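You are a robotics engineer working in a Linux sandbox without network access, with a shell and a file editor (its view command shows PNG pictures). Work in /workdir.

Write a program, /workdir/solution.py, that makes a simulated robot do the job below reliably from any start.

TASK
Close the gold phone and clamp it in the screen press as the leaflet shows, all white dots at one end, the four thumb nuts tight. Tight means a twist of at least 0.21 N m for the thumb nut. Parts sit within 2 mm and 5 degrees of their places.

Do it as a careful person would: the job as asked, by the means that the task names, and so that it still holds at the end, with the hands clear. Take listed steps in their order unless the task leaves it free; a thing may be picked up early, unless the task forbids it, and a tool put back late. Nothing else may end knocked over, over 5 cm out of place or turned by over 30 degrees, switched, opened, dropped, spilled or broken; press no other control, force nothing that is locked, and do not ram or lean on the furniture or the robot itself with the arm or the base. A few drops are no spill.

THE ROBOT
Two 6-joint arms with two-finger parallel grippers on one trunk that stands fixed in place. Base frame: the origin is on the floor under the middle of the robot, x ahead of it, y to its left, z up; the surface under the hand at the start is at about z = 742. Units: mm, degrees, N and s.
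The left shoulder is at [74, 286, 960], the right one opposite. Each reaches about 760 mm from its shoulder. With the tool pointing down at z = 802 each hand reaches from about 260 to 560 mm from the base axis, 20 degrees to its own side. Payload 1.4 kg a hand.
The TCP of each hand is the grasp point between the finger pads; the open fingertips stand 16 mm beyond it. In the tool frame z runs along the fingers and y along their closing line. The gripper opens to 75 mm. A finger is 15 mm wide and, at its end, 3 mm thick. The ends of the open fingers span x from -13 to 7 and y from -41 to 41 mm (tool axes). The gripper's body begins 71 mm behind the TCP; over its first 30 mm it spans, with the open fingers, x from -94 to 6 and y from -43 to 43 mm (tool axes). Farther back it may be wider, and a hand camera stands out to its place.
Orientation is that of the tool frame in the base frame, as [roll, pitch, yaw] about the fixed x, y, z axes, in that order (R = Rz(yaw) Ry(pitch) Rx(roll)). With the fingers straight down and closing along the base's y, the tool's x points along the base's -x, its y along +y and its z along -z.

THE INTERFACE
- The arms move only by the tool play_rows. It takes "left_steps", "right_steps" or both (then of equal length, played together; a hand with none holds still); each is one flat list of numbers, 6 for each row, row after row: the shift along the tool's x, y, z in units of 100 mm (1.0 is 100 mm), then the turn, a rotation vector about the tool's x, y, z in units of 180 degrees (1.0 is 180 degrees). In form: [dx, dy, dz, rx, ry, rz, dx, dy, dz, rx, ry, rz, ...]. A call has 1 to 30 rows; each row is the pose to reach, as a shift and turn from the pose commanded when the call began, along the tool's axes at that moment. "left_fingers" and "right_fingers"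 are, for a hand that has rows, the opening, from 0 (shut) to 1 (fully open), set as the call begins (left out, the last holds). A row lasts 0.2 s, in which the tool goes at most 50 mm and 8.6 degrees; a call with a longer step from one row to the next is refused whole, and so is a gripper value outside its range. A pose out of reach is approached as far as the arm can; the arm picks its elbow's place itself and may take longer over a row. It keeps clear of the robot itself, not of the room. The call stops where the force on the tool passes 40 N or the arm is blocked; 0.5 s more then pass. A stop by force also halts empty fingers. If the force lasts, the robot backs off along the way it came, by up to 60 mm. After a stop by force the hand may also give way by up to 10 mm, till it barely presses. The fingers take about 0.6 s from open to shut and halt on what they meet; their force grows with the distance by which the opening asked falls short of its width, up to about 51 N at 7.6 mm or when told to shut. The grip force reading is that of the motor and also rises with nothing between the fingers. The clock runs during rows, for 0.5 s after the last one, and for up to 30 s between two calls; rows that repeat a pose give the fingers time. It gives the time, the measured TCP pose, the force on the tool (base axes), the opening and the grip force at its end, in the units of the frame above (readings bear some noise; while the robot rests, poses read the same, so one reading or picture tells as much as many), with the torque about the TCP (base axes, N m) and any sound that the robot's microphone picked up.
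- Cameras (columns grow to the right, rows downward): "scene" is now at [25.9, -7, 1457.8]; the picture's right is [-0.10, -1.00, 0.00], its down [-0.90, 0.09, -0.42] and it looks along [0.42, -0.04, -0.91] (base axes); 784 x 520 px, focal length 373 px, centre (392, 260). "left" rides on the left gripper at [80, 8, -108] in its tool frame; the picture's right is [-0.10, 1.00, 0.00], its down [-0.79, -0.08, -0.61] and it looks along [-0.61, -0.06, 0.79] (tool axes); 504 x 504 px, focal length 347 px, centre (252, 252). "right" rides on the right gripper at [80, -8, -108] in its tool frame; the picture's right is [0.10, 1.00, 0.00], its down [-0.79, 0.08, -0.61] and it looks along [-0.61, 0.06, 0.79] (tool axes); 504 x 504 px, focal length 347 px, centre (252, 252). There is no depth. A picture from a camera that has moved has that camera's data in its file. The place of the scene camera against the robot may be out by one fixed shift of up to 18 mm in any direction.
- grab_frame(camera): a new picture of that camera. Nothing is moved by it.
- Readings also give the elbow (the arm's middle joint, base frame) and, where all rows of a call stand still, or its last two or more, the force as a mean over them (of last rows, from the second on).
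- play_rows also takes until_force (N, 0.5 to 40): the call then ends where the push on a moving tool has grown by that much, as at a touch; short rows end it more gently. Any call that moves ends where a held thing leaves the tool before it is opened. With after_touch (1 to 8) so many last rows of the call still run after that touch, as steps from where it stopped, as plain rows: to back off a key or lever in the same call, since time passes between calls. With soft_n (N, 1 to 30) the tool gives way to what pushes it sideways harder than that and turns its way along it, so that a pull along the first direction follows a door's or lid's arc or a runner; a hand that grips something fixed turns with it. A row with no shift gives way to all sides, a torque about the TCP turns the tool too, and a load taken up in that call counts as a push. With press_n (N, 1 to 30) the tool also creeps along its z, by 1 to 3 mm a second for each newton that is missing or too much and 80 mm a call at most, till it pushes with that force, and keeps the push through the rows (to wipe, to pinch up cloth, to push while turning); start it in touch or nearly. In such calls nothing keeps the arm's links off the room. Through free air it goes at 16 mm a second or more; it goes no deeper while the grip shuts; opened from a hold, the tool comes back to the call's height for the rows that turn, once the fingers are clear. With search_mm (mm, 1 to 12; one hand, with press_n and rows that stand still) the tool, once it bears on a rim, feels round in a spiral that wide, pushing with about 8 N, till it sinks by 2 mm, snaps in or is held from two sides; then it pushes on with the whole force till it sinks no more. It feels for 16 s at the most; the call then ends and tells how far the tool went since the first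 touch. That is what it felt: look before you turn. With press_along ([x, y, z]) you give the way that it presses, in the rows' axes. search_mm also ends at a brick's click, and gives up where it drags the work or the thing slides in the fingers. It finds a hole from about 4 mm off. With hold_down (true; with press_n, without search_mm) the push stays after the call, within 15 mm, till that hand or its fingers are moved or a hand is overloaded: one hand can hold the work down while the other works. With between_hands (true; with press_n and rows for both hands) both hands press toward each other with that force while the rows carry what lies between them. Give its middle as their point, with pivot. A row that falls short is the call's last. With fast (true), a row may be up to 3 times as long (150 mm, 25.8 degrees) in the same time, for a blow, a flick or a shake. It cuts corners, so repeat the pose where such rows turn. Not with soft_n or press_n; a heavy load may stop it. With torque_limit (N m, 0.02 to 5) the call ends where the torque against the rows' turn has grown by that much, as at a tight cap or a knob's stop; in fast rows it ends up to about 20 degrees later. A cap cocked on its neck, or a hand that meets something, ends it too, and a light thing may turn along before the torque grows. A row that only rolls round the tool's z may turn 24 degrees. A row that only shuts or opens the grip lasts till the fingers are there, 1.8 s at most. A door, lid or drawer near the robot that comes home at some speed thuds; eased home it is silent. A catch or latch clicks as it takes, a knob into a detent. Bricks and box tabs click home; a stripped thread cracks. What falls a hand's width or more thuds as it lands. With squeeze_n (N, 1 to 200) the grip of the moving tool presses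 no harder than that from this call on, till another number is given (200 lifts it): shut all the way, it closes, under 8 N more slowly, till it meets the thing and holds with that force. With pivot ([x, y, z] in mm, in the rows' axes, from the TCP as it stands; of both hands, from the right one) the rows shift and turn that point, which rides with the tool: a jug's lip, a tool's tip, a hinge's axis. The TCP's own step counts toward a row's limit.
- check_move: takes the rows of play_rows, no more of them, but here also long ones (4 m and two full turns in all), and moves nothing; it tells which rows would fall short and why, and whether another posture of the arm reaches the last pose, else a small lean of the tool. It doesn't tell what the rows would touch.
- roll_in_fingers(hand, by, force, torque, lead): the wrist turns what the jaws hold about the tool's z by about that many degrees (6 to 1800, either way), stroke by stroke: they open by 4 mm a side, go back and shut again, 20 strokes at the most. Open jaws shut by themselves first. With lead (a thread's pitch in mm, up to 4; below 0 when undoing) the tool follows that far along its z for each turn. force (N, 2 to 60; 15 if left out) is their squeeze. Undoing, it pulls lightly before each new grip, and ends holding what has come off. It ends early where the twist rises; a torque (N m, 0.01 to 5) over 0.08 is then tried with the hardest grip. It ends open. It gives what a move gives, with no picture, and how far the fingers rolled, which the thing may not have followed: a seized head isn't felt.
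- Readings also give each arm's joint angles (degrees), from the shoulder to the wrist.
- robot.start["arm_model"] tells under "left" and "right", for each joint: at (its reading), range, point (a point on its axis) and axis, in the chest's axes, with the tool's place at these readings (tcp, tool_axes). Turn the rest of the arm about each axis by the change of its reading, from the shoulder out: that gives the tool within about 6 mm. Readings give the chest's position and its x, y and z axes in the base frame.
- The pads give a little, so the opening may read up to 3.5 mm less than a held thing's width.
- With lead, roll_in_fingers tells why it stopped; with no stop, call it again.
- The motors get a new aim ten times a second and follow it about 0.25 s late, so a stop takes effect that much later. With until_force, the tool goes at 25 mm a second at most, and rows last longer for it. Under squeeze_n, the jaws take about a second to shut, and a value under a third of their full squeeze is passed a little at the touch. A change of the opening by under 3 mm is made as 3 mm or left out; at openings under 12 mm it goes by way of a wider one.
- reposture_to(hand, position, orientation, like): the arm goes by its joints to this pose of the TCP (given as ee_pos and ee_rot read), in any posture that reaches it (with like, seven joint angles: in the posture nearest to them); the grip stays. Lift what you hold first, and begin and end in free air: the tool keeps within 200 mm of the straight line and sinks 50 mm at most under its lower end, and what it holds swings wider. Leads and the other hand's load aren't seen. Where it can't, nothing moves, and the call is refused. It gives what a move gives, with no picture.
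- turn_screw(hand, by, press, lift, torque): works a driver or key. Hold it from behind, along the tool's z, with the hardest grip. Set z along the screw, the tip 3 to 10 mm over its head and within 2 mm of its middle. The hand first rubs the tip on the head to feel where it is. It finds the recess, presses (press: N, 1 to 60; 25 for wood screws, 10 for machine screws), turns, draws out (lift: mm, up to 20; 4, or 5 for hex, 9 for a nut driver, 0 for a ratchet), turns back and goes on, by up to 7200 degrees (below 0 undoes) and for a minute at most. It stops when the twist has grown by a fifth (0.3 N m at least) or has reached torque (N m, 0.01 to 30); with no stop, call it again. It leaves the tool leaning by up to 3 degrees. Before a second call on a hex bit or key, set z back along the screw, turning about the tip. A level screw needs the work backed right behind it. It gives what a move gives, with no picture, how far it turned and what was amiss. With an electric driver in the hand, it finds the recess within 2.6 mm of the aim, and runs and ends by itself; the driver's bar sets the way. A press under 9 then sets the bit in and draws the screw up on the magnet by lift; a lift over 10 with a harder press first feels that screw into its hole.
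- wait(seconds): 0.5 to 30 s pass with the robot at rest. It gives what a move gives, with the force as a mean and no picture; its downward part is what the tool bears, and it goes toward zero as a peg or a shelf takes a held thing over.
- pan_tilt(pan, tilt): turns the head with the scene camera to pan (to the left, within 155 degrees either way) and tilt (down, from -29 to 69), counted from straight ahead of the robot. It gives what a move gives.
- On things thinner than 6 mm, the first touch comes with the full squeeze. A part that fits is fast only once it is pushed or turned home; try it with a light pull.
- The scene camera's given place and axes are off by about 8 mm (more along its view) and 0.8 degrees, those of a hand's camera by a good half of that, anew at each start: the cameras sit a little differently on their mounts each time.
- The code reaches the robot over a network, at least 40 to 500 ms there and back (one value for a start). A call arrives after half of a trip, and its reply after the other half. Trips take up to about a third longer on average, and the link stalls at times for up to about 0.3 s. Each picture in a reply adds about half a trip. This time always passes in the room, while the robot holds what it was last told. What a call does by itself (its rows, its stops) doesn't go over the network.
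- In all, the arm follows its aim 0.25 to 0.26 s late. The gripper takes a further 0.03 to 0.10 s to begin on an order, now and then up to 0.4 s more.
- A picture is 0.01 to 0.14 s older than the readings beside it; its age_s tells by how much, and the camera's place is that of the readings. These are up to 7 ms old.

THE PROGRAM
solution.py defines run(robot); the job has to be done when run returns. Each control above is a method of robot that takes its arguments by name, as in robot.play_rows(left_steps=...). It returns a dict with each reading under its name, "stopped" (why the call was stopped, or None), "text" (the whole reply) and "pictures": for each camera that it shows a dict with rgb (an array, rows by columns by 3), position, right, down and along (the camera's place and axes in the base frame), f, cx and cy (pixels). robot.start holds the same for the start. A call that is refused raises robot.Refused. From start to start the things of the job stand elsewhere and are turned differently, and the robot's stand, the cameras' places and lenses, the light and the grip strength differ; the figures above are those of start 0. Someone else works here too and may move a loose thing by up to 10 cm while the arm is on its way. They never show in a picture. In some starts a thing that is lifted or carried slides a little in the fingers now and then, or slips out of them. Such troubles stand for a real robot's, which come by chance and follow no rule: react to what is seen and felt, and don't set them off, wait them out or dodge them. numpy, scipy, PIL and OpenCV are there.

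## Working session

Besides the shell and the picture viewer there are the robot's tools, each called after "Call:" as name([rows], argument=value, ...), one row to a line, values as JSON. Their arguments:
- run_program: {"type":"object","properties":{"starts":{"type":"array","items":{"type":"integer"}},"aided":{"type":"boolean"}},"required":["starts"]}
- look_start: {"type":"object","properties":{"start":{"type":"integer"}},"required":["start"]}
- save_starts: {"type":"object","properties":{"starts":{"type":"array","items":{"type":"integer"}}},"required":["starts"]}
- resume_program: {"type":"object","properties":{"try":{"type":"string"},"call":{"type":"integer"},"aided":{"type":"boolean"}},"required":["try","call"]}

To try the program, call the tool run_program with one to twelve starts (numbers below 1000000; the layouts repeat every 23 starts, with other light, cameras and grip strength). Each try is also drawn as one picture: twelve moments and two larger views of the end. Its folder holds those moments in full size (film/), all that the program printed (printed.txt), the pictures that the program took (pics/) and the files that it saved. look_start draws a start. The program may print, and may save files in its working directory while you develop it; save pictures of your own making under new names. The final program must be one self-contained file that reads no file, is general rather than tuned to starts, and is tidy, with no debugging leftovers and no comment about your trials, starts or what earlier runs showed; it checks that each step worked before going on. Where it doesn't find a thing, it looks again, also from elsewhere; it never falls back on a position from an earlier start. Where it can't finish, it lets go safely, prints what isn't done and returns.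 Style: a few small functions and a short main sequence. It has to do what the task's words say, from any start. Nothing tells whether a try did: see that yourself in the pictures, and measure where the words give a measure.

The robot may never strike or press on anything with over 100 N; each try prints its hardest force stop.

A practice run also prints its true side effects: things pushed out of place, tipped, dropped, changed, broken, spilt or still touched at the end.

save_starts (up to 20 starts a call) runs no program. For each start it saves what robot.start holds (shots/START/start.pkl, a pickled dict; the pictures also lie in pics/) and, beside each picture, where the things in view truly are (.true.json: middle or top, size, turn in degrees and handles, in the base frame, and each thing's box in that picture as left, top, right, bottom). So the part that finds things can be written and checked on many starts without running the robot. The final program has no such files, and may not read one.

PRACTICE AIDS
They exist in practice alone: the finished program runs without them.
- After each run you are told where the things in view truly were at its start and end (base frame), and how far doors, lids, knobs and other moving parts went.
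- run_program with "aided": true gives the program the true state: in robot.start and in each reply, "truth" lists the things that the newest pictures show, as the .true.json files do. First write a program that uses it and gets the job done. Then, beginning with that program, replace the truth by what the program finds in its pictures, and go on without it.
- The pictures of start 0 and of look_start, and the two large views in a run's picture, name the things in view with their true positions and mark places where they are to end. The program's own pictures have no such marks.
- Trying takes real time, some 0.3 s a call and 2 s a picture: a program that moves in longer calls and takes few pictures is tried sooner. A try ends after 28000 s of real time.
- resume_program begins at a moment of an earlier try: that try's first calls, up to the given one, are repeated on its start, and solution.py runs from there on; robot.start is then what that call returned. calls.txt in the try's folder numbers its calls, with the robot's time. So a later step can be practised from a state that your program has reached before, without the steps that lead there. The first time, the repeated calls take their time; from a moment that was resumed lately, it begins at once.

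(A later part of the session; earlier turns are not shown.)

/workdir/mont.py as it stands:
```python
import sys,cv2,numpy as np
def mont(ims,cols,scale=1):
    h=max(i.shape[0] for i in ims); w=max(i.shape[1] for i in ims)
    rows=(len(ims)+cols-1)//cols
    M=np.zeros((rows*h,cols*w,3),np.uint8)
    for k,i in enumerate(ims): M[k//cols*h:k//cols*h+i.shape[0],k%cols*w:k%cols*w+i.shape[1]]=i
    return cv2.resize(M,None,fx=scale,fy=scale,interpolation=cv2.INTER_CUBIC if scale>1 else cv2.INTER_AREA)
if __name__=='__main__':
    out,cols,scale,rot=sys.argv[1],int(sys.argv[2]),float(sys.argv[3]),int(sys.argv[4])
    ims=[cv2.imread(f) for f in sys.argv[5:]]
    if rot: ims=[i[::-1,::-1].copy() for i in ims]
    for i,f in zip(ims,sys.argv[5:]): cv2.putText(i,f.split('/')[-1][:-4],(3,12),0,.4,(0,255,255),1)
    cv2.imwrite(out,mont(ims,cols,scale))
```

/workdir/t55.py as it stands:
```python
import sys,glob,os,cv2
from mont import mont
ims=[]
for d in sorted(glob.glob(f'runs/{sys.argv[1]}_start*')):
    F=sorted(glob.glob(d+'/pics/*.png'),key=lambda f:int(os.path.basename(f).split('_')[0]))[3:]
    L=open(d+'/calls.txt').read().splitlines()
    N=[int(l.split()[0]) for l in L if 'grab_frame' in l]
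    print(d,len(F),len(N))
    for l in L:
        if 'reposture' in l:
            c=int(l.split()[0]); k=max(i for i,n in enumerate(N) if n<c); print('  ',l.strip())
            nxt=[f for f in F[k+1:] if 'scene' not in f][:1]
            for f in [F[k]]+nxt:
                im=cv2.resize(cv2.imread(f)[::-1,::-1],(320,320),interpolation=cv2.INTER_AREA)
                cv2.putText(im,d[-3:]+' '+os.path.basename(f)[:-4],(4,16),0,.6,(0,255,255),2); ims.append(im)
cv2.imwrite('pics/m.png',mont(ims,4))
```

View /workdir/pics/m.png

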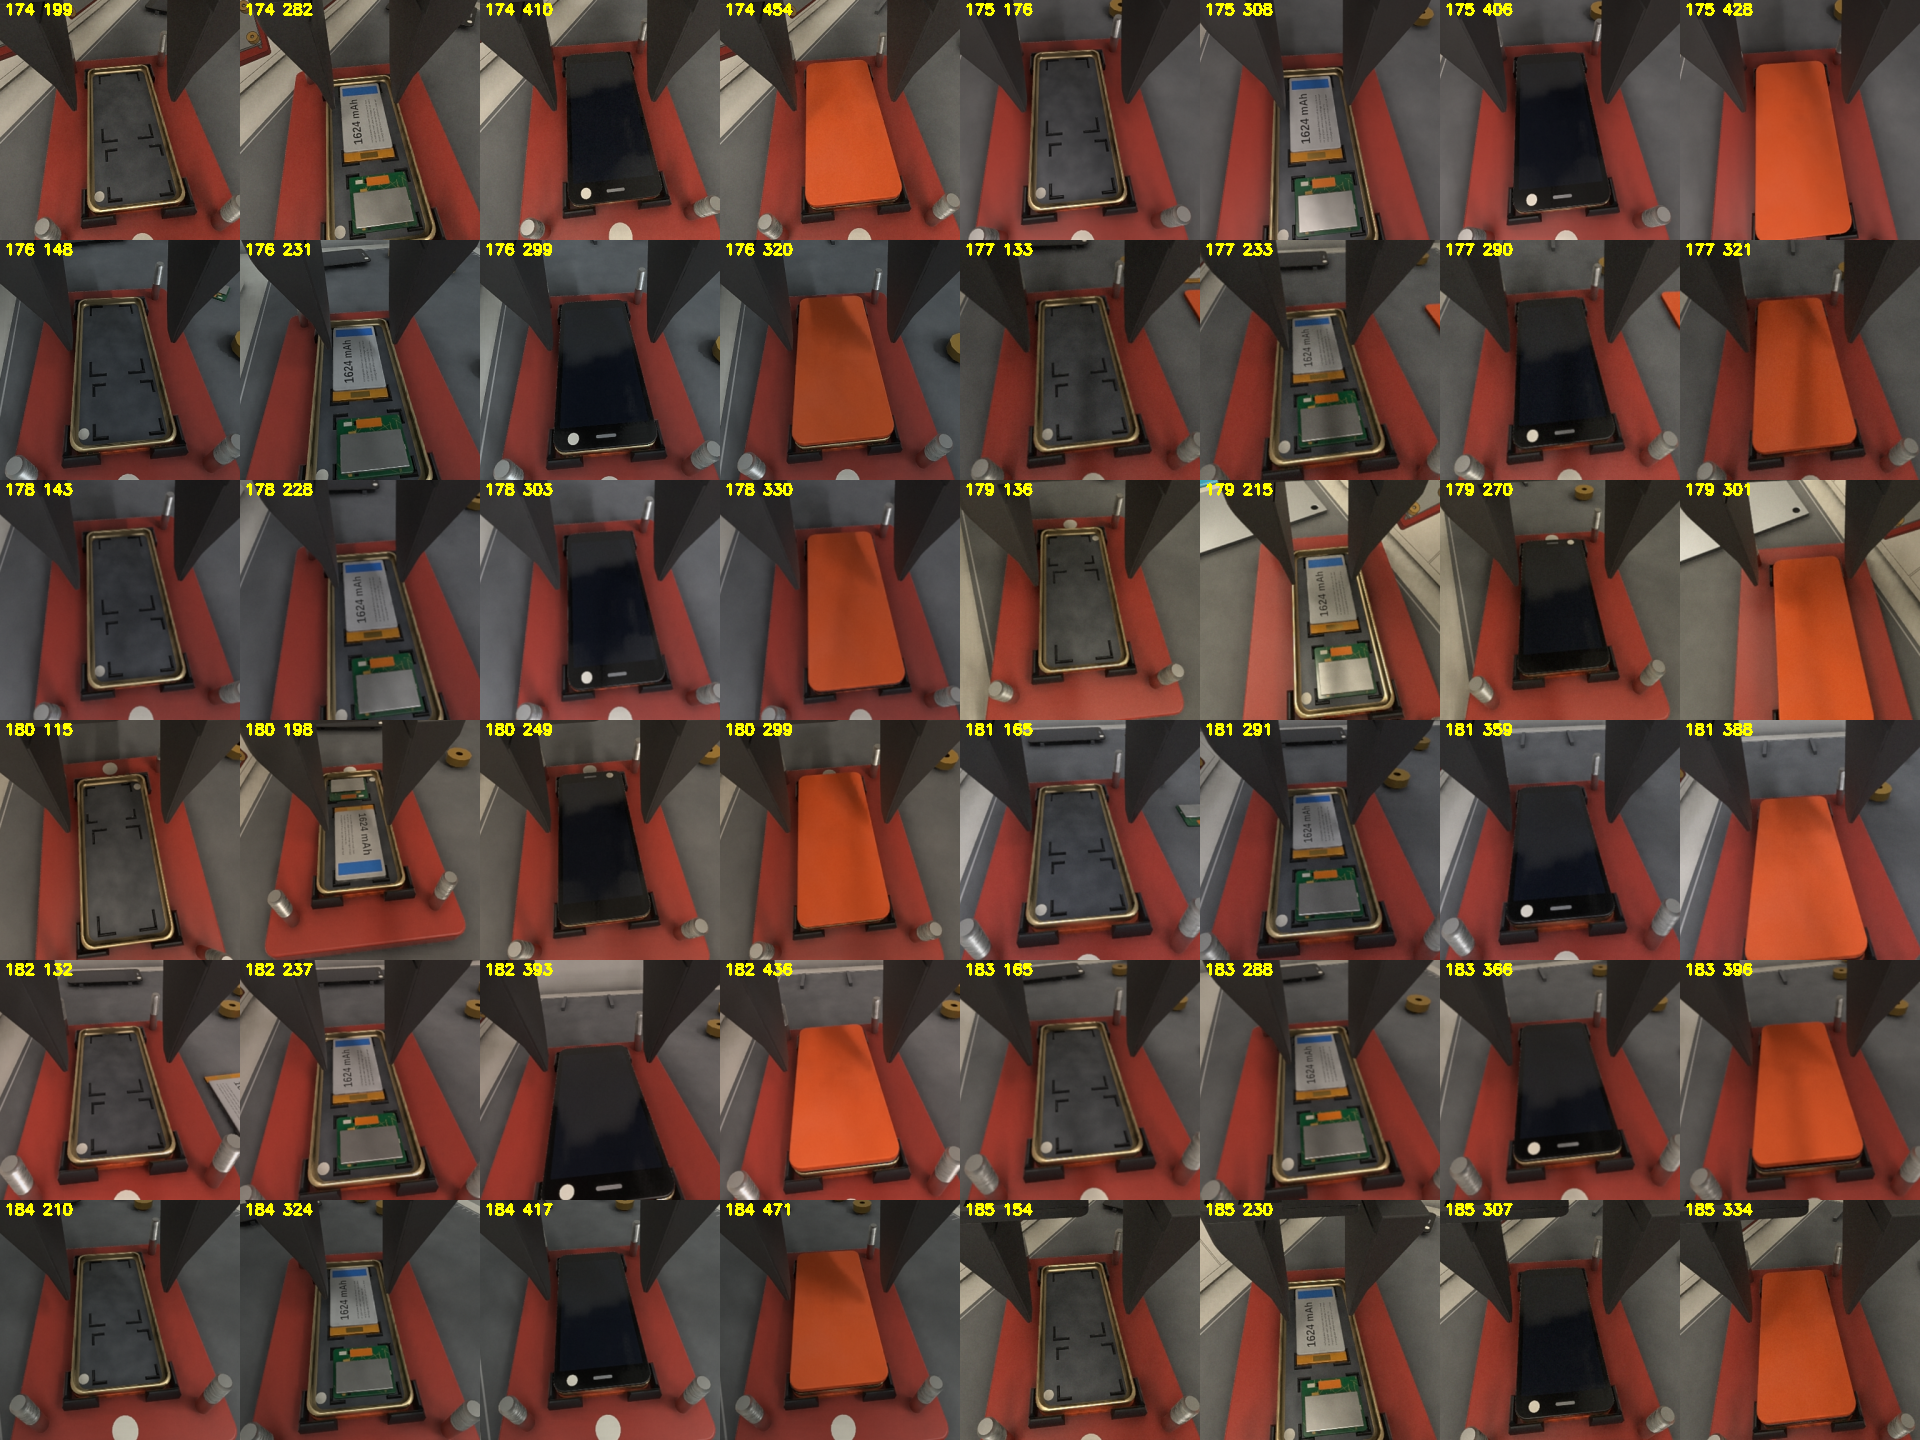

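```bash
cd /workdir && python3 t55.py 067 >/dev/null; cp pics/m.png pics/slips067.png; python3 - <<'EOF'
import glob,cv2,os
from mont import mont
ims=[]
for s,n in [(182,393),(182,436),(183,396),(175,428),(179,301),(176,320)]:
    f=glob.glob(f'runs/067_start{s}/pics/{n}_*.png')[0]
    im=cv2.imread(f)[::-1,::-1].copy(); cv2.putText(im,f'{s} {n}',(4,16),0,.6,(0,255,255),2); ims.append(im)
cv2.imwrite('pics/n.png',mont(ims,3))
EOF
ls runs/067_start182; tail -5 runs/067_start182/calls.txt
```

```text
calls.txt
film
film.png
pics
printed.txt
solution.py
1416 2096.5 s play_rows
1417 2097.3 s play_rows
1418 2098.5 s play_rows
1419 2100.3 s play_rows
1420 2104.3 s play_rows
```

View /workdir/pics/slips067.png

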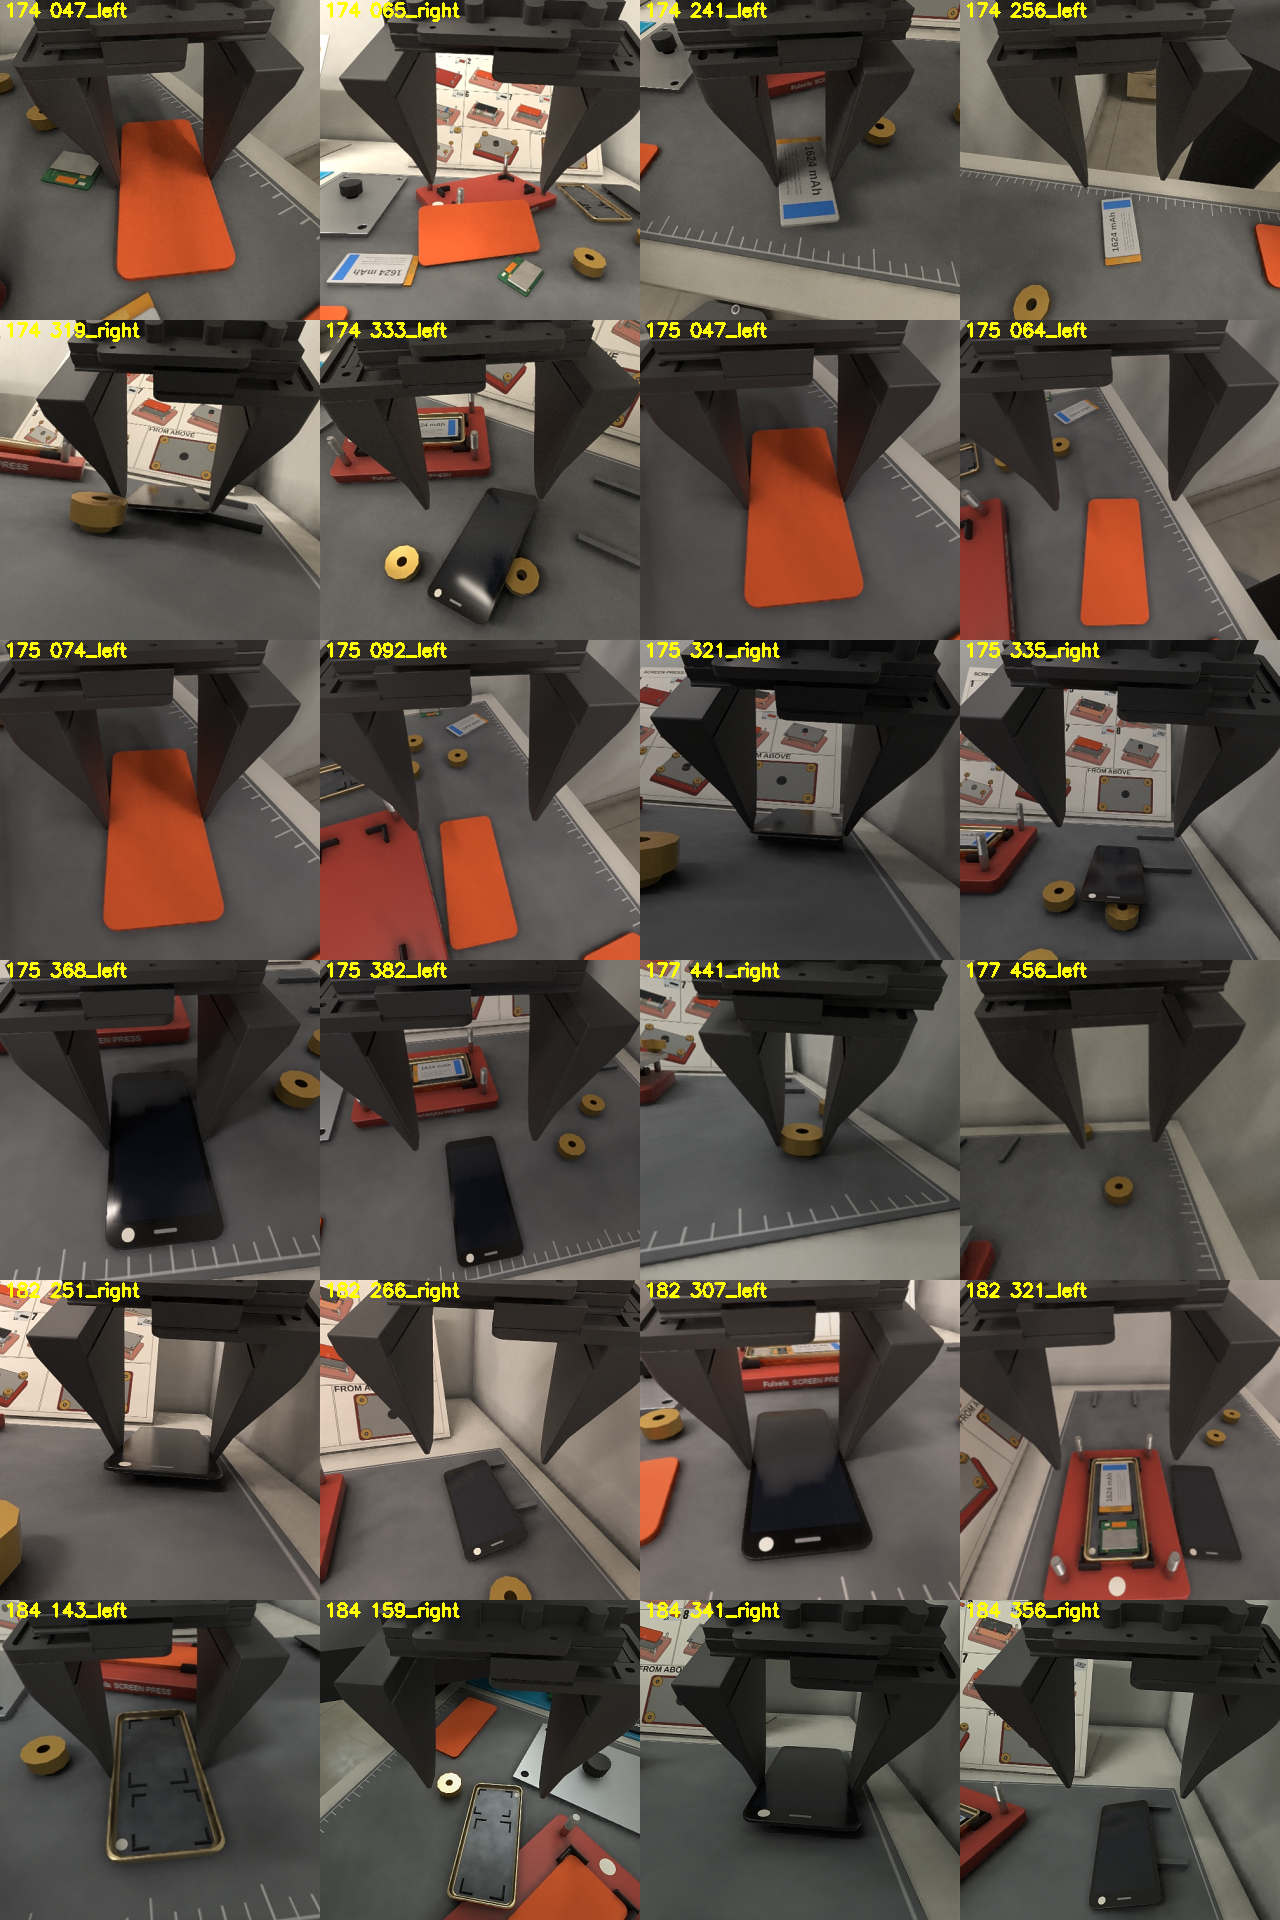

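View /workdir/pics/n.png

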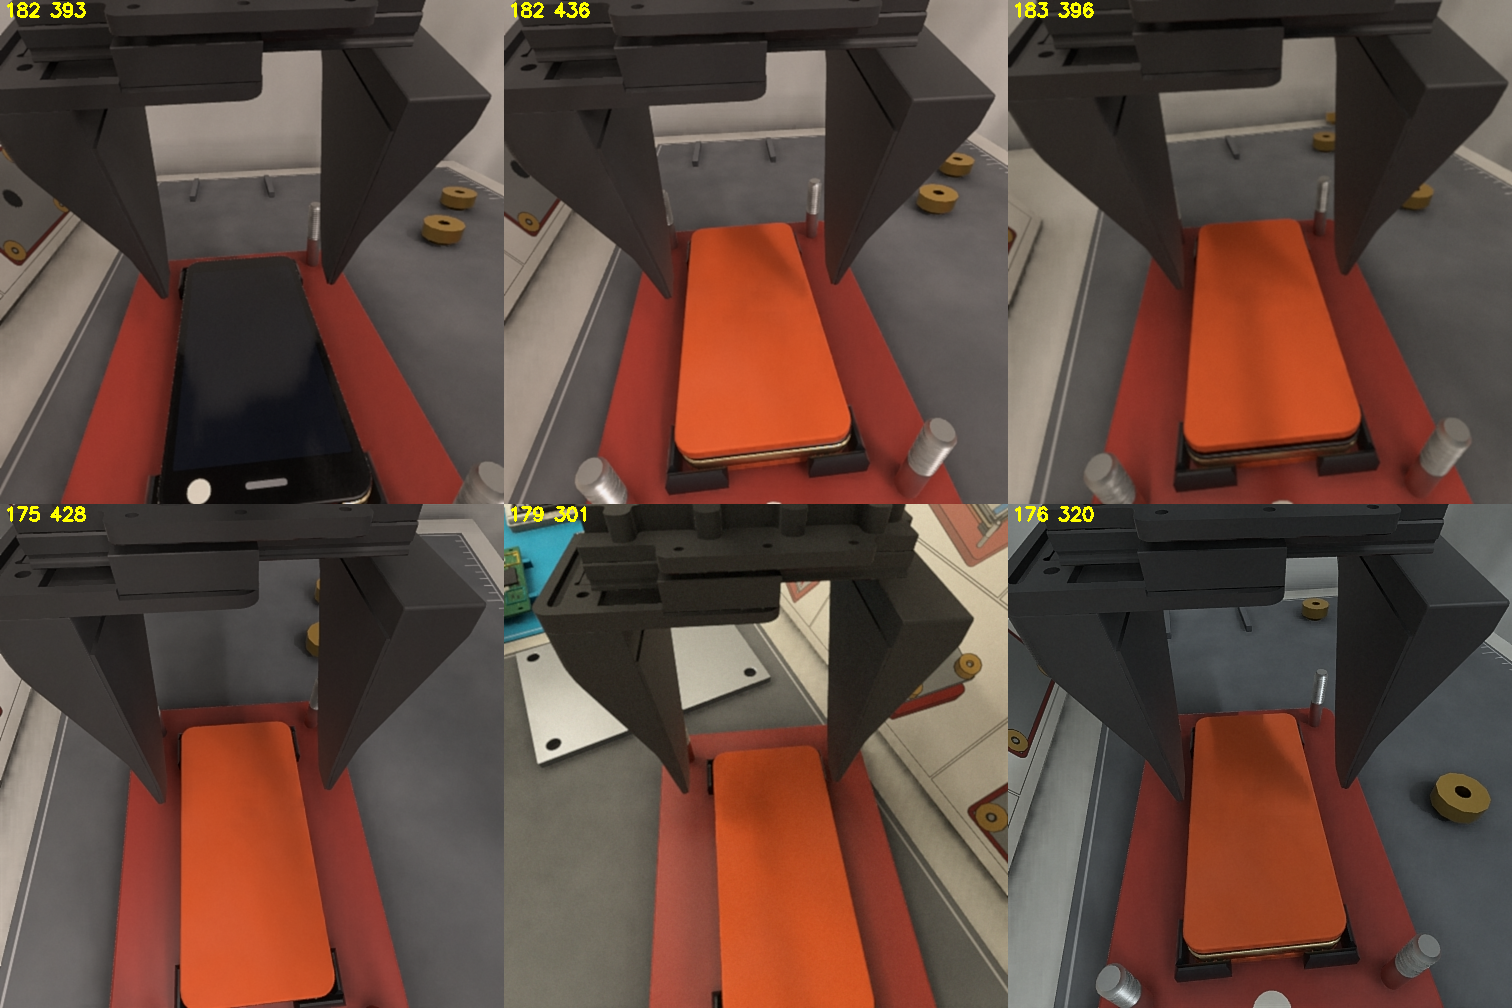

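Call:
run_program(starts=[186,187,188,189,190,191,192,193,194,195,196,197], aided=false)

```text
start 186: the program ran to its end; ended at 1630 s after 872 calls; force stops 0; side effects: none; picture: runs/068_start186/film.png
truly, at the start (base frame, mm): screen press base middle [473.0, 276.0, 770.0], turned -150.0 degrees; pressing pad middle [280.0, 301.0, 744.0], turned -131.0 degrees; open gold phone middle [610.0, 226.0, 745.0], turned 49.0 degrees; small logic board middle [524.0, 20.0, 744.0], turned -107.0 degrees; narrow silver battery middle [501.0, 158.0, 744.0], turned 39.0 degrees; small phone screen middle [682.0, 152.0, 751.0], turned 45.0 degrees; pressing pad middle [349.0, 122.0, 744.0], turned -75.0 degrees; press plate middle [368.0, 446.0, 756.0], turned 47.0 degrees; thumb nut middle [576.0, 123.0, 749.0], turned 157.0 degrees; thumb nut middle [516.0, 97.0, 749.0], turned 51.0 degrees; thumb nut middle [592.0, -22.0, 747.0], turned -100.0 degrees; thumb nut middle [240.0, 351.0, 749.0], turned -51.0 degrees; tablet main board middle [187.0, 506.0, 751.0], turned -45.0 degrees; tablet battery middle [290.0, 552.0, 745.0], turned -45.0 degrees
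truly, at the end (base frame, mm): screen press base middle [473.0, 276.0, 770.0], turned -150.0 degrees; pressing pad middle [472.0, 276.0, 760.0], turned 30.0 degrees; press plate middle [474.0, 276.0, 791.0], turned 30.0 degrees; thumb nut middle [513.0, 351.0, 790.0], turned 164.0 degrees; thumb nut middle [433.0, 201.0, 790.0], turned 31.0 degrees; thumb nut middle [388.0, 280.0, 790.0], turned -83.0 degrees; thumb nut middle [558.0, 273.0, 790.0], turned 101.0 degrees; tablet main board middle [187.0, 506.0, 751.0], turned -45.0 degrees; tablet battery middle [290.0, 552.0, 745.0], turned -45.0 degrees; tablet battery middle [233.0, 608.0, 745.0], turned -45.0 degrees; tablet speaker middle [-32.0, 633.0, 745.0], turned -45.0 degrees; open tablet middle [92.0, 714.0, 755.0], turned -45.0 degrees

start 187: the program ran to its end; ended at 1696 s after 1134 calls; force stops 0; side effects: none; picture: runs/068_start187/film.png
truly, at the start (base frame, mm): screen press base middle [559.0, 240.0, 770.0], turned -44.0 degrees; pressing pad middle [269.0, 190.0, 744.0], turned -49.0 degrees; open gold phone middle [643.0, 99.0, 745.0], turned 43.0 degrees; small logic board middle [539.0, 36.0, 744.0], turned 117.0 degrees; narrow silver battery middle [568.0, -88.0, 744.0], turned -140.0 degrees; small phone screen middle [712.0, 46.0, 751.0], turned 43.0 degrees; pressing pad middle [402.0, 106.0, 744.0], turned 36.0 degrees; press plate middle [367.0, 298.0, 756.0], turned 47.0 degrees; thumb nut middle [451.0, 36.0, 749.0], turned -142.0 degrees; thumb nut middle [500.0, -64.0, 749.0], turned -179.0 degrees; thumb nut middle [623.0, -31.0, 749.0], turned -152.0 degrees; thumb nut middle [447.0, 216.0, 749.0], turned -28.0 degrees; shield can middle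 [194.0, 322.0, 744.0], turned -45.0 degrees; tablet main board middle [223.0, 400.0, 751.0], turned -45.0 degrees; tablet battery middle [325.0, 445.0, 745.0], turned -45.0 degrees; tablet battery middle [269.0, 502.0, 745.0], turned -45.0 degrees
truly, at the end (base frame, mm): screen press base middle [559.0, 240.0, 770.0], turned -44.0 degrees; pressing pad middle [559.0, 240.0, 760.0], turned -44.0 degrees; press plate middle [559.0, 241.0, 791.0], turned 135.0 degrees; thumb nut middle [642.0, 222.0, 790.0], turned -150.0 degrees; thumb nut middle [539.0, 322.0, 790.0], turned -157.0 degrees; thumb nut middle [579.0, 157.0, 790.0], turned -145.0 degrees; thumb nut middle [476.0, 258.0, 790.0], turned 156.0 degrees; tablet main board middle [223.0, 400.0, 751.0], turned -45.0 degrees; shield can middle [194.0, 322.0, 744.0], turned -45.0 degrees; tablet battery middle [269.0, 502.0, 745.0], turned -45.0 degrees; tablet battery middle [325.0, 445.0, 745.0], turned -45.0 degrees; open tablet middle [127.0, 608.0, 755.0], turned -45.0 degrees; tablet speaker middle [4.0, 527.0, 745.0], turned -45.0 degrees; tablet leaflet middle [289.0, 770.0, 873.0], turned -45.0 degrees

start 188: the program ran to its end; ended at 2480 s after 1548 calls; force stops 0; side effects: none; picture: runs/068_start188/film.png
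truly, at the start (base frame, mm): screen press base middle [509.0, 54.0, 770.0], turned -2.0 degrees; pressing pad middle [269.0, 62.0, 744.0], turned -44.0 degrees; open gold phone middle [646.0, -40.0, 745.0], turned 39.0 degrees; small logic board middle [467.0, -130.0, 744.0], turned 67.0 degrees; narrow silver battery middle [573.0, -198.0, 744.0], turned 126.0 degrees; small phone screen middle [702.0, -102.0, 751.0], turned 42.0 degrees; pressing pad middle [371.0, -45.0, 744.0], turned 138.0 degrees; press plate middle [403.0, 198.0, 756.0], turned 45.0 degrees; thumb nut middle [574.0, -121.0, 749.0], turned 131.0 degrees; thumb nut middle [550.0, -266.0, 749.0], turned -62.0 degrees; thumb nut middle [661.0, -197.0, 749.0], turned -31.0 degrees; thumb nut middle [333.0, 86.0, 749.0], turned 134.0 degrees; shield can middle [194.0, 180.0, 744.0], turned -45.0 degrees; tablet main board middle [223.0, 258.0, 751.0], turned -45.0 degrees; tablet battery middle [325.0, 304.0, 745.0], turned -45.0 degrees; tablet battery middle [269.0, 361.0, 745.0], turned -45.0 degrees
truly, at the end (base frame, mm): screen press base middle [509.0, 54.0, 770.0], turned -1.0 degrees; press plate middle [508.0, 53.0, 791.0], turned -1.0 degrees; thumb nut middle [582.0, 98.0, 790.0], turned 95.0 degrees; thumb nut middle [438.0, 101.0, 790.0], turned -13.0 degrees; thumb nut middle [580.0, 8.0, 790.0], turned -14.0 degrees; thumb nut middle [436.0, 11.0, 790.0], turned 125.0 degrees; open tablet middle [127.0, 467.0, 755.0], turned -45.0 degrees; tablet battery middle [269.0, 361.0, 745.0], turned -45.0 degrees; tablet main board middle [223.0, 258.0, 751.0], turned -45.0 degrees; tablet battery middle [325.0, 304.0, 745.0], turned -45.0 degrees; tablet leaflet middle [289.0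, 628.0, 873.0], turned -45.0 degrees; shield can middle [194.0, 180.0, 744.0], turned -45.0 degrees

start 189: the program ran to its end; ended at 1969 s after 1003 calls; force stops 0; side effects: none; picture: runs/068_start189/film.png
truly, at the start (base frame, mm): screen press base middle [494.0, 186.0, 770.0], turned 136.0 degrees; pressing pad middle [247.0, 148.0, 744.0], turned -42.0 degrees; open gold phone middle [621.0, 77.0, 745.0], turned 38.0 degrees; small logic board middle [697.0, -43.0, 744.0], turned -95.0 degrees; narrow silver battery middle [398.0, -40.0, 744.0], turned 44.0 degrees; small phone screen middle [682.0, 11.0, 751.0], turned 45.0 degrees; pressing pad middle [389.0, 75.0, 744.0], turned -68.0 degrees; press plate middle [368.0, 304.0, 756.0], turned 45.0 degrees; thumb nut middle [484.0, -24.0, 749.0], turned 63.0 degrees; thumb nut middle [575.0, -59.0, 749.0], turned 115.0 degrees; thumb nut middle [451.0, -71.0, 749.0], turned 94.0 degrees; thumb nut middle [271.0, 231.0, 749.0], turned -165.0 degrees; tablet main board middle [187.0, 364.0, 751.0], turned -45.0 degrees; tablet battery middle [290.0, 410.0, 745.0], turned -45.0 degrees; tablet battery middle [233.0, 467.0, 745.0], turned -45.0 degrees
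truly, at the end (base frame, mm): screen press base middle [494.0, 186.0, 770.0], turned 136.0 degrees; press plate middle [493.0, 187.0, 791.0], turned 136.0 degrees; thumb nut middle [577.0, 168.0, 790.0], turned 66.0 degrees; thumb nut middle [474.0, 269.0, 790.0], turned 118.0 degrees; thumb nut middle [411.0, 204.0, 790.0], turned 92.0 degrees; thumb nut middle [514.0, 104.0, 790.0], turned 171.0 degrees; tablet main board middle [187.0, 364.0, 751.0], turned -45.0 degrees; tablet battery middle [233.0, 467.0, 745.0], turned -45.0 degrees; tablet battery middle [290.0, 410.0, 745.0], turned -45.0 degrees; open tablet middle [92.0, 573.0, 755.0], turned -45.0 degrees; tablet leaflet middle [254.0, 734.0, 873.0], turned -45.0 degrees

start 190: the program ran to its end; ended at 1436 s after 894 calls; force stops 0; side effects: none; picture: runs/068_start190/film.png
truly, at the start (base frame, mm): screen press base middle [450.0, 239.0, 770.0], turned 56.0 degrees; pressing pad middle [230.0, 230.0, 744.0], turned -45.0 degrees; open gold phone middle [617.0, 145.0, 745.0], turned 39.0 degrees; small logic board middle [691.0, 13.0, 743.0], turned -119.0 degrees; narrow silver battery middle [518.0, 101.0, 744.0], turned -52.0 degrees; small phone screen middle [674.0, 86.0, 751.0], turned 43.0 degrees; pressing pad middle [339.0, 120.0, 744.0], turned -45.0 degrees; press plate middle [368.0, 375.0, 756.0], turned 45.0 degrees; thumb nut middle [450.0, 74.0, 749.0], turned 98.0 degrees; thumb nut middle [537.0, 5.0, 749.0], turned 69.0 degrees; thumb nut middle [504.0, -41.0, 749.0], turned -158.0 degrees; thumb nut middle [258.0, 299.0, 749.0], turned -87.0 degrees; tablet battery middle [290.0, 481.0, 745.0], turned -45.0 degrees; tablet main board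 middle [187.0, 435.0, 751.0], turned -45.0 degrees; tablet battery middle [233.0, 537.0, 745.0], turned -45.0 degrees; press leaflet middle [687.0, 376.0, 873.0], turned -44.0 degrees
truly, at the end (base frame, mm): screen press base middle [449.0, 239.0, 770.0], turned 56.0 degrees; pressing pad middle [450.0, 239.0, 760.0], turned 56.0 degrees; press plate middle [449.0, 239.0, 791.0], turned 56.0 degrees; thumb nut middle [452.0, 324.0, 790.0], turned 103.0 degrees; thumb nut middle [447.0, 154.0, 790.0], turned 16.0 degrees; thumb nut middle [372.0, 204.0, 790.0], turned -170.0 degrees; thumb nut middle [527.0, 274.0, 790.0], turned -74.0 degrees; tablet main board middle [187.0, 435.0, 751.0], turned -45.0 degrees; tablet battery middle [290.0, 481.0, 745.0], turned -45.0 degrees; tablet battery middle [233.0, 537.0, 745.0], turned -45.0 degrees; open tablet middle [92.0, 643.0, 755.0], turned -45.0 degrees; tablet leaflet middle [254.0, 805.0, 873.0], turned -45.0 degrees

start 191: the program ran to its end; ended at 3123 s after 2061 calls; force stops 0; side effects: none; picture: runs/068_start191/film.png
truly, at the start (base frame, mm): screen press base middle [425.0, 54.0, 770.0], turned -45.0 degrees; pressing pad middle [230.0, 88.0, 744.0], turned -45.0 degrees; open gold phone middle [624.0, 2.0, 745.0], turned 46.0 degrees; small logic board middle [510.0, -215.0, 744.0], turned -72.0 degrees; narrow silver battery middle [483.0, -124.0, 744.0], turned 11.0 degrees; small phone screen middle [678.0, -51.0, 751.0], turned 44.0 degrees; pressing pad middle [390.0, -86.0, 744.0], turned 150.0 degrees; press plate middle [365.0, 229.0, 756.0], turned 43.0 degrees; thumb nut middle [455.0, -170.0, 749.0], turned -93.0 degrees; thumb nut middle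 [533.0, -62.0, 749.0], turned 110.0 degrees; thumb nut middle [636.0, -181.0, 747.0], turned 84.0 degrees; thumb nut middle [271.0, 150.0, 749.0], turned -117.0 degrees; tablet main board middle [187.0, 293.0, 751.0], turned -45.0 degrees; tablet battery middle [290.0, 339.0, 745.0], turned -45.0 degrees; tablet battery middle [233.0, 396.0, 745.0], turned -45.0 degrees
truly, at the end (base frame, mm): screen press base middle [425.0, 55.0, 770.0], turned -45.0 degrees; press plate middle [425.0, 55.0, 791.0], turned -46.0 degrees; thumb nut middle [343.0, 74.0, 790.0], turned 86.0 degrees; thumb nut middle [508.0, 36.0, 790.0], turned -68.0 degrees; thumb nut middle [444.0, -28.0, 790.0], turned 110.0 degrees; thumb nut middle [406.0, 138.0, 790.0], turned -116.0 degrees; tablet battery middle [233.0, 396.0, 745.0], turned -45.0 degrees; tablet main board middle [187.0, 293.0, 751.0], turned -45.0 degrees; tablet battery middle [290.0, 339.0, 745.0], turned -45.0 degrees; open tablet middle [92.0, 502.0, 755.0], turned -45.0 degrees; tablet leaflet middle [254.0, 664.0, 873.0], turned -45.0 degrees
Stopped: the nuts do not stay tight. Not done: tightening the nuts

start 192: the program ran to its end; ended at 1207 s after 760 calls; force stops 0; side effects: none; picture: runs/068_start192/film.png
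truly, at the start (base frame, mm): screen press base middle [428.0, 255.0, 770.0], turned -56.0 degrees; pressing pad middle [357.0, 147.0, 744.0], turned -48.0 degrees; open gold phone middle [544.0, 153.0, 745.0], turned 38.0 degrees; small logic board middle [457.0, -118.0, 744.0], turned 22.0 degrees; narrow silver battery middle [350.0, 9.0, 744.0], turned 62.0 degrees; small phone screen middle [609.0, 92.0, 751.0], turned 45.0 degrees; pressing pad middle [269.0, 120.0, 744.0], turned -45.0 degrees; press plate middle [295.0, 384.0, 756.0], turned 46.0 degrees; thumb nut middle [466.0, 69.0, 749.0], turned -64.0 degrees; thumb nut middle [415.0, -29.0, 749.0], turned -167.0 degrees; thumb nut middle [467.0, 0.0, 749.0], turned -146.0 degrees; thumb nut middle [212.0, 239.0, 749.0], turned 91.0 degrees; tablet battery middle [219.0, 481.0, 745.0], turned -45.0 degrees; press leaflet middle [671.0, 364.0, 873.0], turned -45.0 degrees
truly, at the end (base frame, mm): screen press base middle [428.0, 255.0, 770.0], turned -56.0 degrees; pressing pad middle [428.0, 256.0, 760.0], turned -56.0 degrees; press plate middle [428.0, 256.0, 791.0], turned 124.0 degrees; thumb nut middle [425.0, 340.0, 790.0], turned 155.0 degrees; thumb nut middle [350.0, 290.0, 790.0], turned -143.0 degrees; thumb nut middle [505.0, 221.0, 790.0], turned 25.0 degrees; thumb nut middle [430.0, 171.0, 790.0], turned -69.0 degrees; tablet battery middle [219.0, 481.0, 745.0], turned -45.0 degrees; tablet battery middle [163.0, 537.0, 745.0], turned -45.0 degrees; antenna block middle [-60.0, 520.0, 745.0], turned -45.0 degrees; open tablet middle [21.0, 643.0, 755.0], turned -45.0 degrees; small camera middle [-113.0, 481.0, 745.0], turned -45.0 degrees; tablet speaker middle [-103.0, 562.0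, 745.0], turned -45.0 degrees; tablet leaflet middle [183.0, 805.0, 873.0], turned -45.0 degrees

start 193: the program ran to its end; ended at 2372 s after 1292 calls; force stops 0; side effects: none; picture: runs/068_start193/film.png
truly, at the start (base frame, mm): screen press base middle [542.0, 121.0, 770.0], turned 32.0 degrees; pressing pad middle [265.0, 124.0, 744.0], turned -45.0 degrees; open gold phone middle [654.0, 39.0, 745.0], turned 45.0 degrees; small logic board middle [455.0, 26.0, 744.0], turned 175.0 degrees; narrow silver battery middle [464.0, -58.0, 744.0], turned -23.0 degrees; small phone screen middle [718.0, -25.0, 751.0], turned 45.0 degrees; pressing pad middle [375.0, 14.0, 744.0], turned -45.0 degrees; press plate middle [420.0, 253.0, 756.0], turned 42.0 degrees; thumb nut middle [492.0, -20.0, 749.0], turned -69.0 degrees; thumb nut middle [528.0, -108.0, 749.0], turned -5.0 degrees; thumb nut middle [583.0, -40.0, 749.0], turned -135.0 degrees; thumb nut middle [370.0, 119.0, 749.0], turned -55.0 degrees; shield can middle [194.0, 251.0, 744.0], turned -45.0 degrees; tablet main board middle [223.0, 329.0, 751.0], turned -45.0 degrees; tablet battery middle [325.0, 375.0, 745.0], turned -45.0 degrees; tablet battery middle [269.0, 431.0, 745.0], turned -45.0 degrees
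truly, at the end (base frame, mm): screen press base middle [542.0, 121.0, 770.0], turned 32.0 degrees; press plate middle [542.0, 120.0, 791.0], turned 32.0 degrees; thumb nut middle [505.0, 45.0, 790.0], turned -61.0 degrees; thumb nut middle [457.0, 121.0, 790.0], turned -30.0 degrees; thumb nut middle [627.0, 121.0, 790.0], turned -144.0 degrees; thumb nut middle [580.0, 197.0, 790.0], turned 52.0 degrees; tablet main board middle [223.0, 329.0, 751.0], turned -45.0 degrees; tablet battery middle [269.0, 431.0, 745.0], turned -45.0 degrees; tablet battery middle [325.0, 375.0, 745.0], turned -45.0 degrees; shield can middle [194.0, 251.0, 744.0], turned -45.0 degrees; open tablet middle [127.0, 537.0, 755.0], turned -45.0 degrees; tablet leaflet middle [289.0, 699.0, 873.0], turned -45.0 degrees

start 194: the program ran to its end; ended at 1632 s after 1041 calls; force stops 0; side effects: none; picture: runs/068_start194/film.png
truly, at the start (base frame, mm): screen press base middle [507.0, 141.0, 770.0], turned 59.0 degrees; pressing pad middle [236.0, 171.0, 744.0], turned -43.0 degrees; open gold phone middle [619.0, 74.0, 745.0], turned 45.0 degrees; small logic board middle [518.0, -152.0, 744.0], turned 46.0 degrees; narrow silver battery middle [473.0, -95.0, 744.0], turned -140.0 degrees; small phone screen middle [674.0, 15.0, 751.0], turned 47.0 degrees; pressing pad middle [348.0, 63.0, 744.0], turned -55.0 degrees; press plate middle [424.0, 315.0, 756.0], turned -46.0 degrees; thumb nut middle [422.0, -20.0, 749.0], turned -28.0 degrees; thumb nut middle [563.0, -6.0, 749.0], turned 127.0 degrees; thumb nut middle [548.0, -102.0, 749.0], turned 105.0 degrees; thumb nut middle [347.0, 183.0, 749.0], turned 68.0 degrees; tablet main board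 middle [187.0, 364.0, 751.0], turned -45.0 degrees; tablet battery middle [290.0, 410.0, 745.0], turned -45.0 degrees; tablet battery middle [233.0, 467.0, 745.0], turned -45.0 degrees; press leaflet middle [697.0, 308.0, 873.0], turned -48.0 degrees
truly, at the end (base frame, mm): screen press base middle [507.0, 141.0, 770.0], turned 58.0 degrees; press plate middle [507.0, 141.0, 791.0], turned -122.0 degrees; thumb nut middle [507.0, 57.0, 790.0], turned 100.0 degrees; thumb nut middle [583.0, 179.0, 790.0], turned 113.0 degrees; thumb nut middle [431.0, 104.0, 790.0], turned 110.0 degrees; thumb nut middle [506.0, 226.0, 790.0], turned 43.0 degrees; tablet main board middle [187.0, 364.0, 751.0], turned -45.0 degrees; tablet battery middle [233.0, 467.0, 745.0], turned -45.0 degrees; tablet battery middle [290.0, 410.0, 745.0], turned -45.0 degrees; open tablet middle [92.0, 573.0, 755.0], turned -45.0 degrees; tablet leaflet middle [254.0, 734.0, 873.0], turned -45.0 degrees

start 195: the program ran to its end; ended at 1435 s after 921 calls; force stops 0; side effects: none; picture: runs/068_start195/film.png
truly, at the start (base frame, mm): screen press base middle [494.0, 177.0, 770.0], turned -46.0 degrees; pressing pad middle [229.0, 161.0, 744.0], turned -41.0 degrees; open gold phone middle [619.0, 70.0, 745.0], turned 49.0 degrees; small logic board middle [537.0, -143.0, 744.0], turned 17.0 degrees; narrow silver battery middle [444.0, -35.0, 744.0], turned -38.0 degrees; small phone screen middle [674.0, 12.0, 751.0], turned 44.0 degrees; pressing pad middle [352.0, 44.0, 744.0], turned -115.0 degrees; press plate middle [368.0, 307.0, 756.0], turned 45.0 degrees; thumb nut middle [530.0, -2.0, 749.0], turned 47.0 degrees; thumb nut middle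 [496.0, -99.0, 749.0], turned -145.0 degrees; thumb nut middle [599.0, -62.0, 749.0], turned 158.0 degrees; thumb nut middle [309.0, 186.0, 749.0], turned -26.0 degrees; tablet main board middle [187.0, 364.0, 751.0], turned -45.0 degrees; tablet battery middle [290.0, 410.0, 745.0], turned -45.0 degrees; tablet battery middle [233.0, 467.0, 745.0], turned -45.0 degrees
truly, at the end (base frame, mm): screen press base middle [494.0, 178.0, 770.0], turned -46.0 degrees; press plate middle [493.0, 178.0, 791.0], turned 134.0 degrees; thumb nut middle [576.0, 157.0, 790.0], turned 44.0 degrees; thumb nut middle [411.0, 198.0, 790.0], turned -145.0 degrees; thumb nut middle [476.0, 261.0, 790.0], turned 156.0 degrees; thumb nut middle [512.0, 95.0, 790.0], turned -49.0 degrees; tablet main board middle [187.0, 364.0, 751.0], turned -45.0 degrees; tablet battery middle [233.0, 467.0, 745.0], turned -45.0 degrees; tablet battery middle [290.0, 410.0, 745.0], turned -45.0 degrees; open tablet middle [92.0, 573.0, 755.0], turned -45.0 degrees; tablet leaflet middle [254.0, 734.0, 873.0], turned -45.0 degrees

start 196: the program ran to its end; ended at 1800 s after 1191 calls; force stops 0; side effects: none; picture: runs/068_start196/film.png
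truly, at the start (base frame, mm): screen press base middle [508.0, 122.0, 770.0], turned -50.0 degrees; pressing pad middle [257.0, 107.0, 744.0], turned -34.0 degrees; open gold phone middle [610.0, 22.0, 745.0], turned 46.0 degrees; small logic board middle [433.0, -5.0, 744.0], turned -133.0 degrees; narrow silver battery middle [447.0, -93.0, 744.0], turned -127.0 degrees; small phone screen middle [676.0, -59.0, 751.0], turned 49.0 degrees; pressing pad middle [341.0, -19.0, 744.0], turned -43.0 degrees; press plate middle [366.0, 219.0, 756.0], turned 43.0 degrees; thumb nut middle [487.0, -144.0, 749.0], turned -11.0 degrees; thumb nut middle [581.0, -139.0, 749.0], turned 44.0 degrees; thumb nut middle [629.0, -190.0, 747.0], turned 60.0 degrees; thumb nut middle [403.0, 36.0, 749.0], turned -137.0 degrees; tablet main board middle [187.0, 293.0, 751.0], turned -45.0 degrees; tablet battery middle [290.0, 339.0, 745.0], turned -45.0 degrees; tablet battery middle [233.0, 396.0, 745.0], turned -45.0 degrees; press leaflet middle [629.0, 319.0, 873.0], turned -45.0 degrees
truly, at the end (base frame, mm): screen press base middle [508.0, 122.0, 770.0], turned -50.0 degrees; press plate middle [508.0, 122.0, 791.0], turned -50.0 degrees; thumb nut middle [427.0, 148.0, 790.0], turned 12.0 degrees; thumb nut middle [496.0, 206.0, 790.0], turned 119.0 degrees; thumb nut middle [519.0, 38.0, 790.0], turned 74.0 degrees; thumb nut middle [588.0, 95.0, 790.0], turned -153.0 degrees; tablet battery middle [233.0, 396.0, 745.0], turned -45.0 degrees; tablet main board middle [187.0, 293.0, 751.0], turned -45.0 degrees; open tablet middle [92.0, 502.0, 755.0], turned -45.0 degrees; tablet battery middle [290.0, 339.0, 745.0], turned -45.0 degrees; tablet leaflet middle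 [254.0, 664.0, 873.0], turned -45.0 degrees

start 197: the program ran to its end; ended at 1380 s after 781 calls; force stops 0; side effects: none; picture: runs/068_start197/film.png
truly, at the start (base frame, mm): screen press base middle [469.0, 211.0, 770.0], turned -13.0 degrees; pressing pad middle [203.0, 186.0, 744.0], turned -44.0 degrees; open gold phone middle [596.0, 106.0, 745.0], turned 49.0 degrees; small logic board middle [387.0, 96.0, 744.0], turned 94.0 degrees; narrow silver battery middle [298.0, 188.0, 744.0], turned 137.0 degrees; small phone screen middle [647.0, 46.0, 751.0], turned 45.0 degrees; pressing pad middle [325.0, 85.0, 744.0], turned -66.0 degrees; press plate middle [325.0, 339.0, 756.0], turned 47.0 degrees; thumb nut middle [532.0, 18.0, 749.0], turned 9.0 degrees; thumb nut middle [439.0, 56.0, 749.0], turned -54.0 degrees; thumb nut middle [521.0, -163.0, 747.0], turned 107.0 degrees; thumb nut middle [240.0, 247.0, 749.0], turned 143.0 degrees; tablet battery middle [255.0, 445.0, 745.0], turned -45.0 degrees; tablet main board middle [152.0, 400.0, 751.0], turned -45.0 degrees; tablet battery middle [198.0, 502.0, 745.0], turned -45.0 degrees; press leaflet middle [674.0, 342.0, 873.0], turned -45.0 degrees
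truly, at the end (base frame, mm): screen press base middle [469.0, 211.0, 770.0], turned -13.0 degrees; press plate middle [469.0, 212.0, 791.0], turned -13.0 degrees; thumb nut middle [389.0, 184.0, 790.0], turned 30.0 degrees; thumb nut middle [549.0, 239.0, 790.0], turned 109.0 degrees; thumb nut middle [529.0, 152.0, 790.0], turned 109.0 degrees; thumb nut middle [409.0, 271.0, 790.0], turned 173.0 degrees; tablet main board middle [152.0, 400.0, 751.0], turned -45.0 degrees; tablet battery middle [255.0, 445.0, 745.0], turned -45.0 degrees; tablet battery middle [198.0, 502.0, 745.0], turned -45.0 degrees; open tablet middle [57.0, 608.0, 755.0], turned -45.0 degrees; tablet leaflet middle [218.0, 770.0, 873.0], turned -45.0 degrees
```

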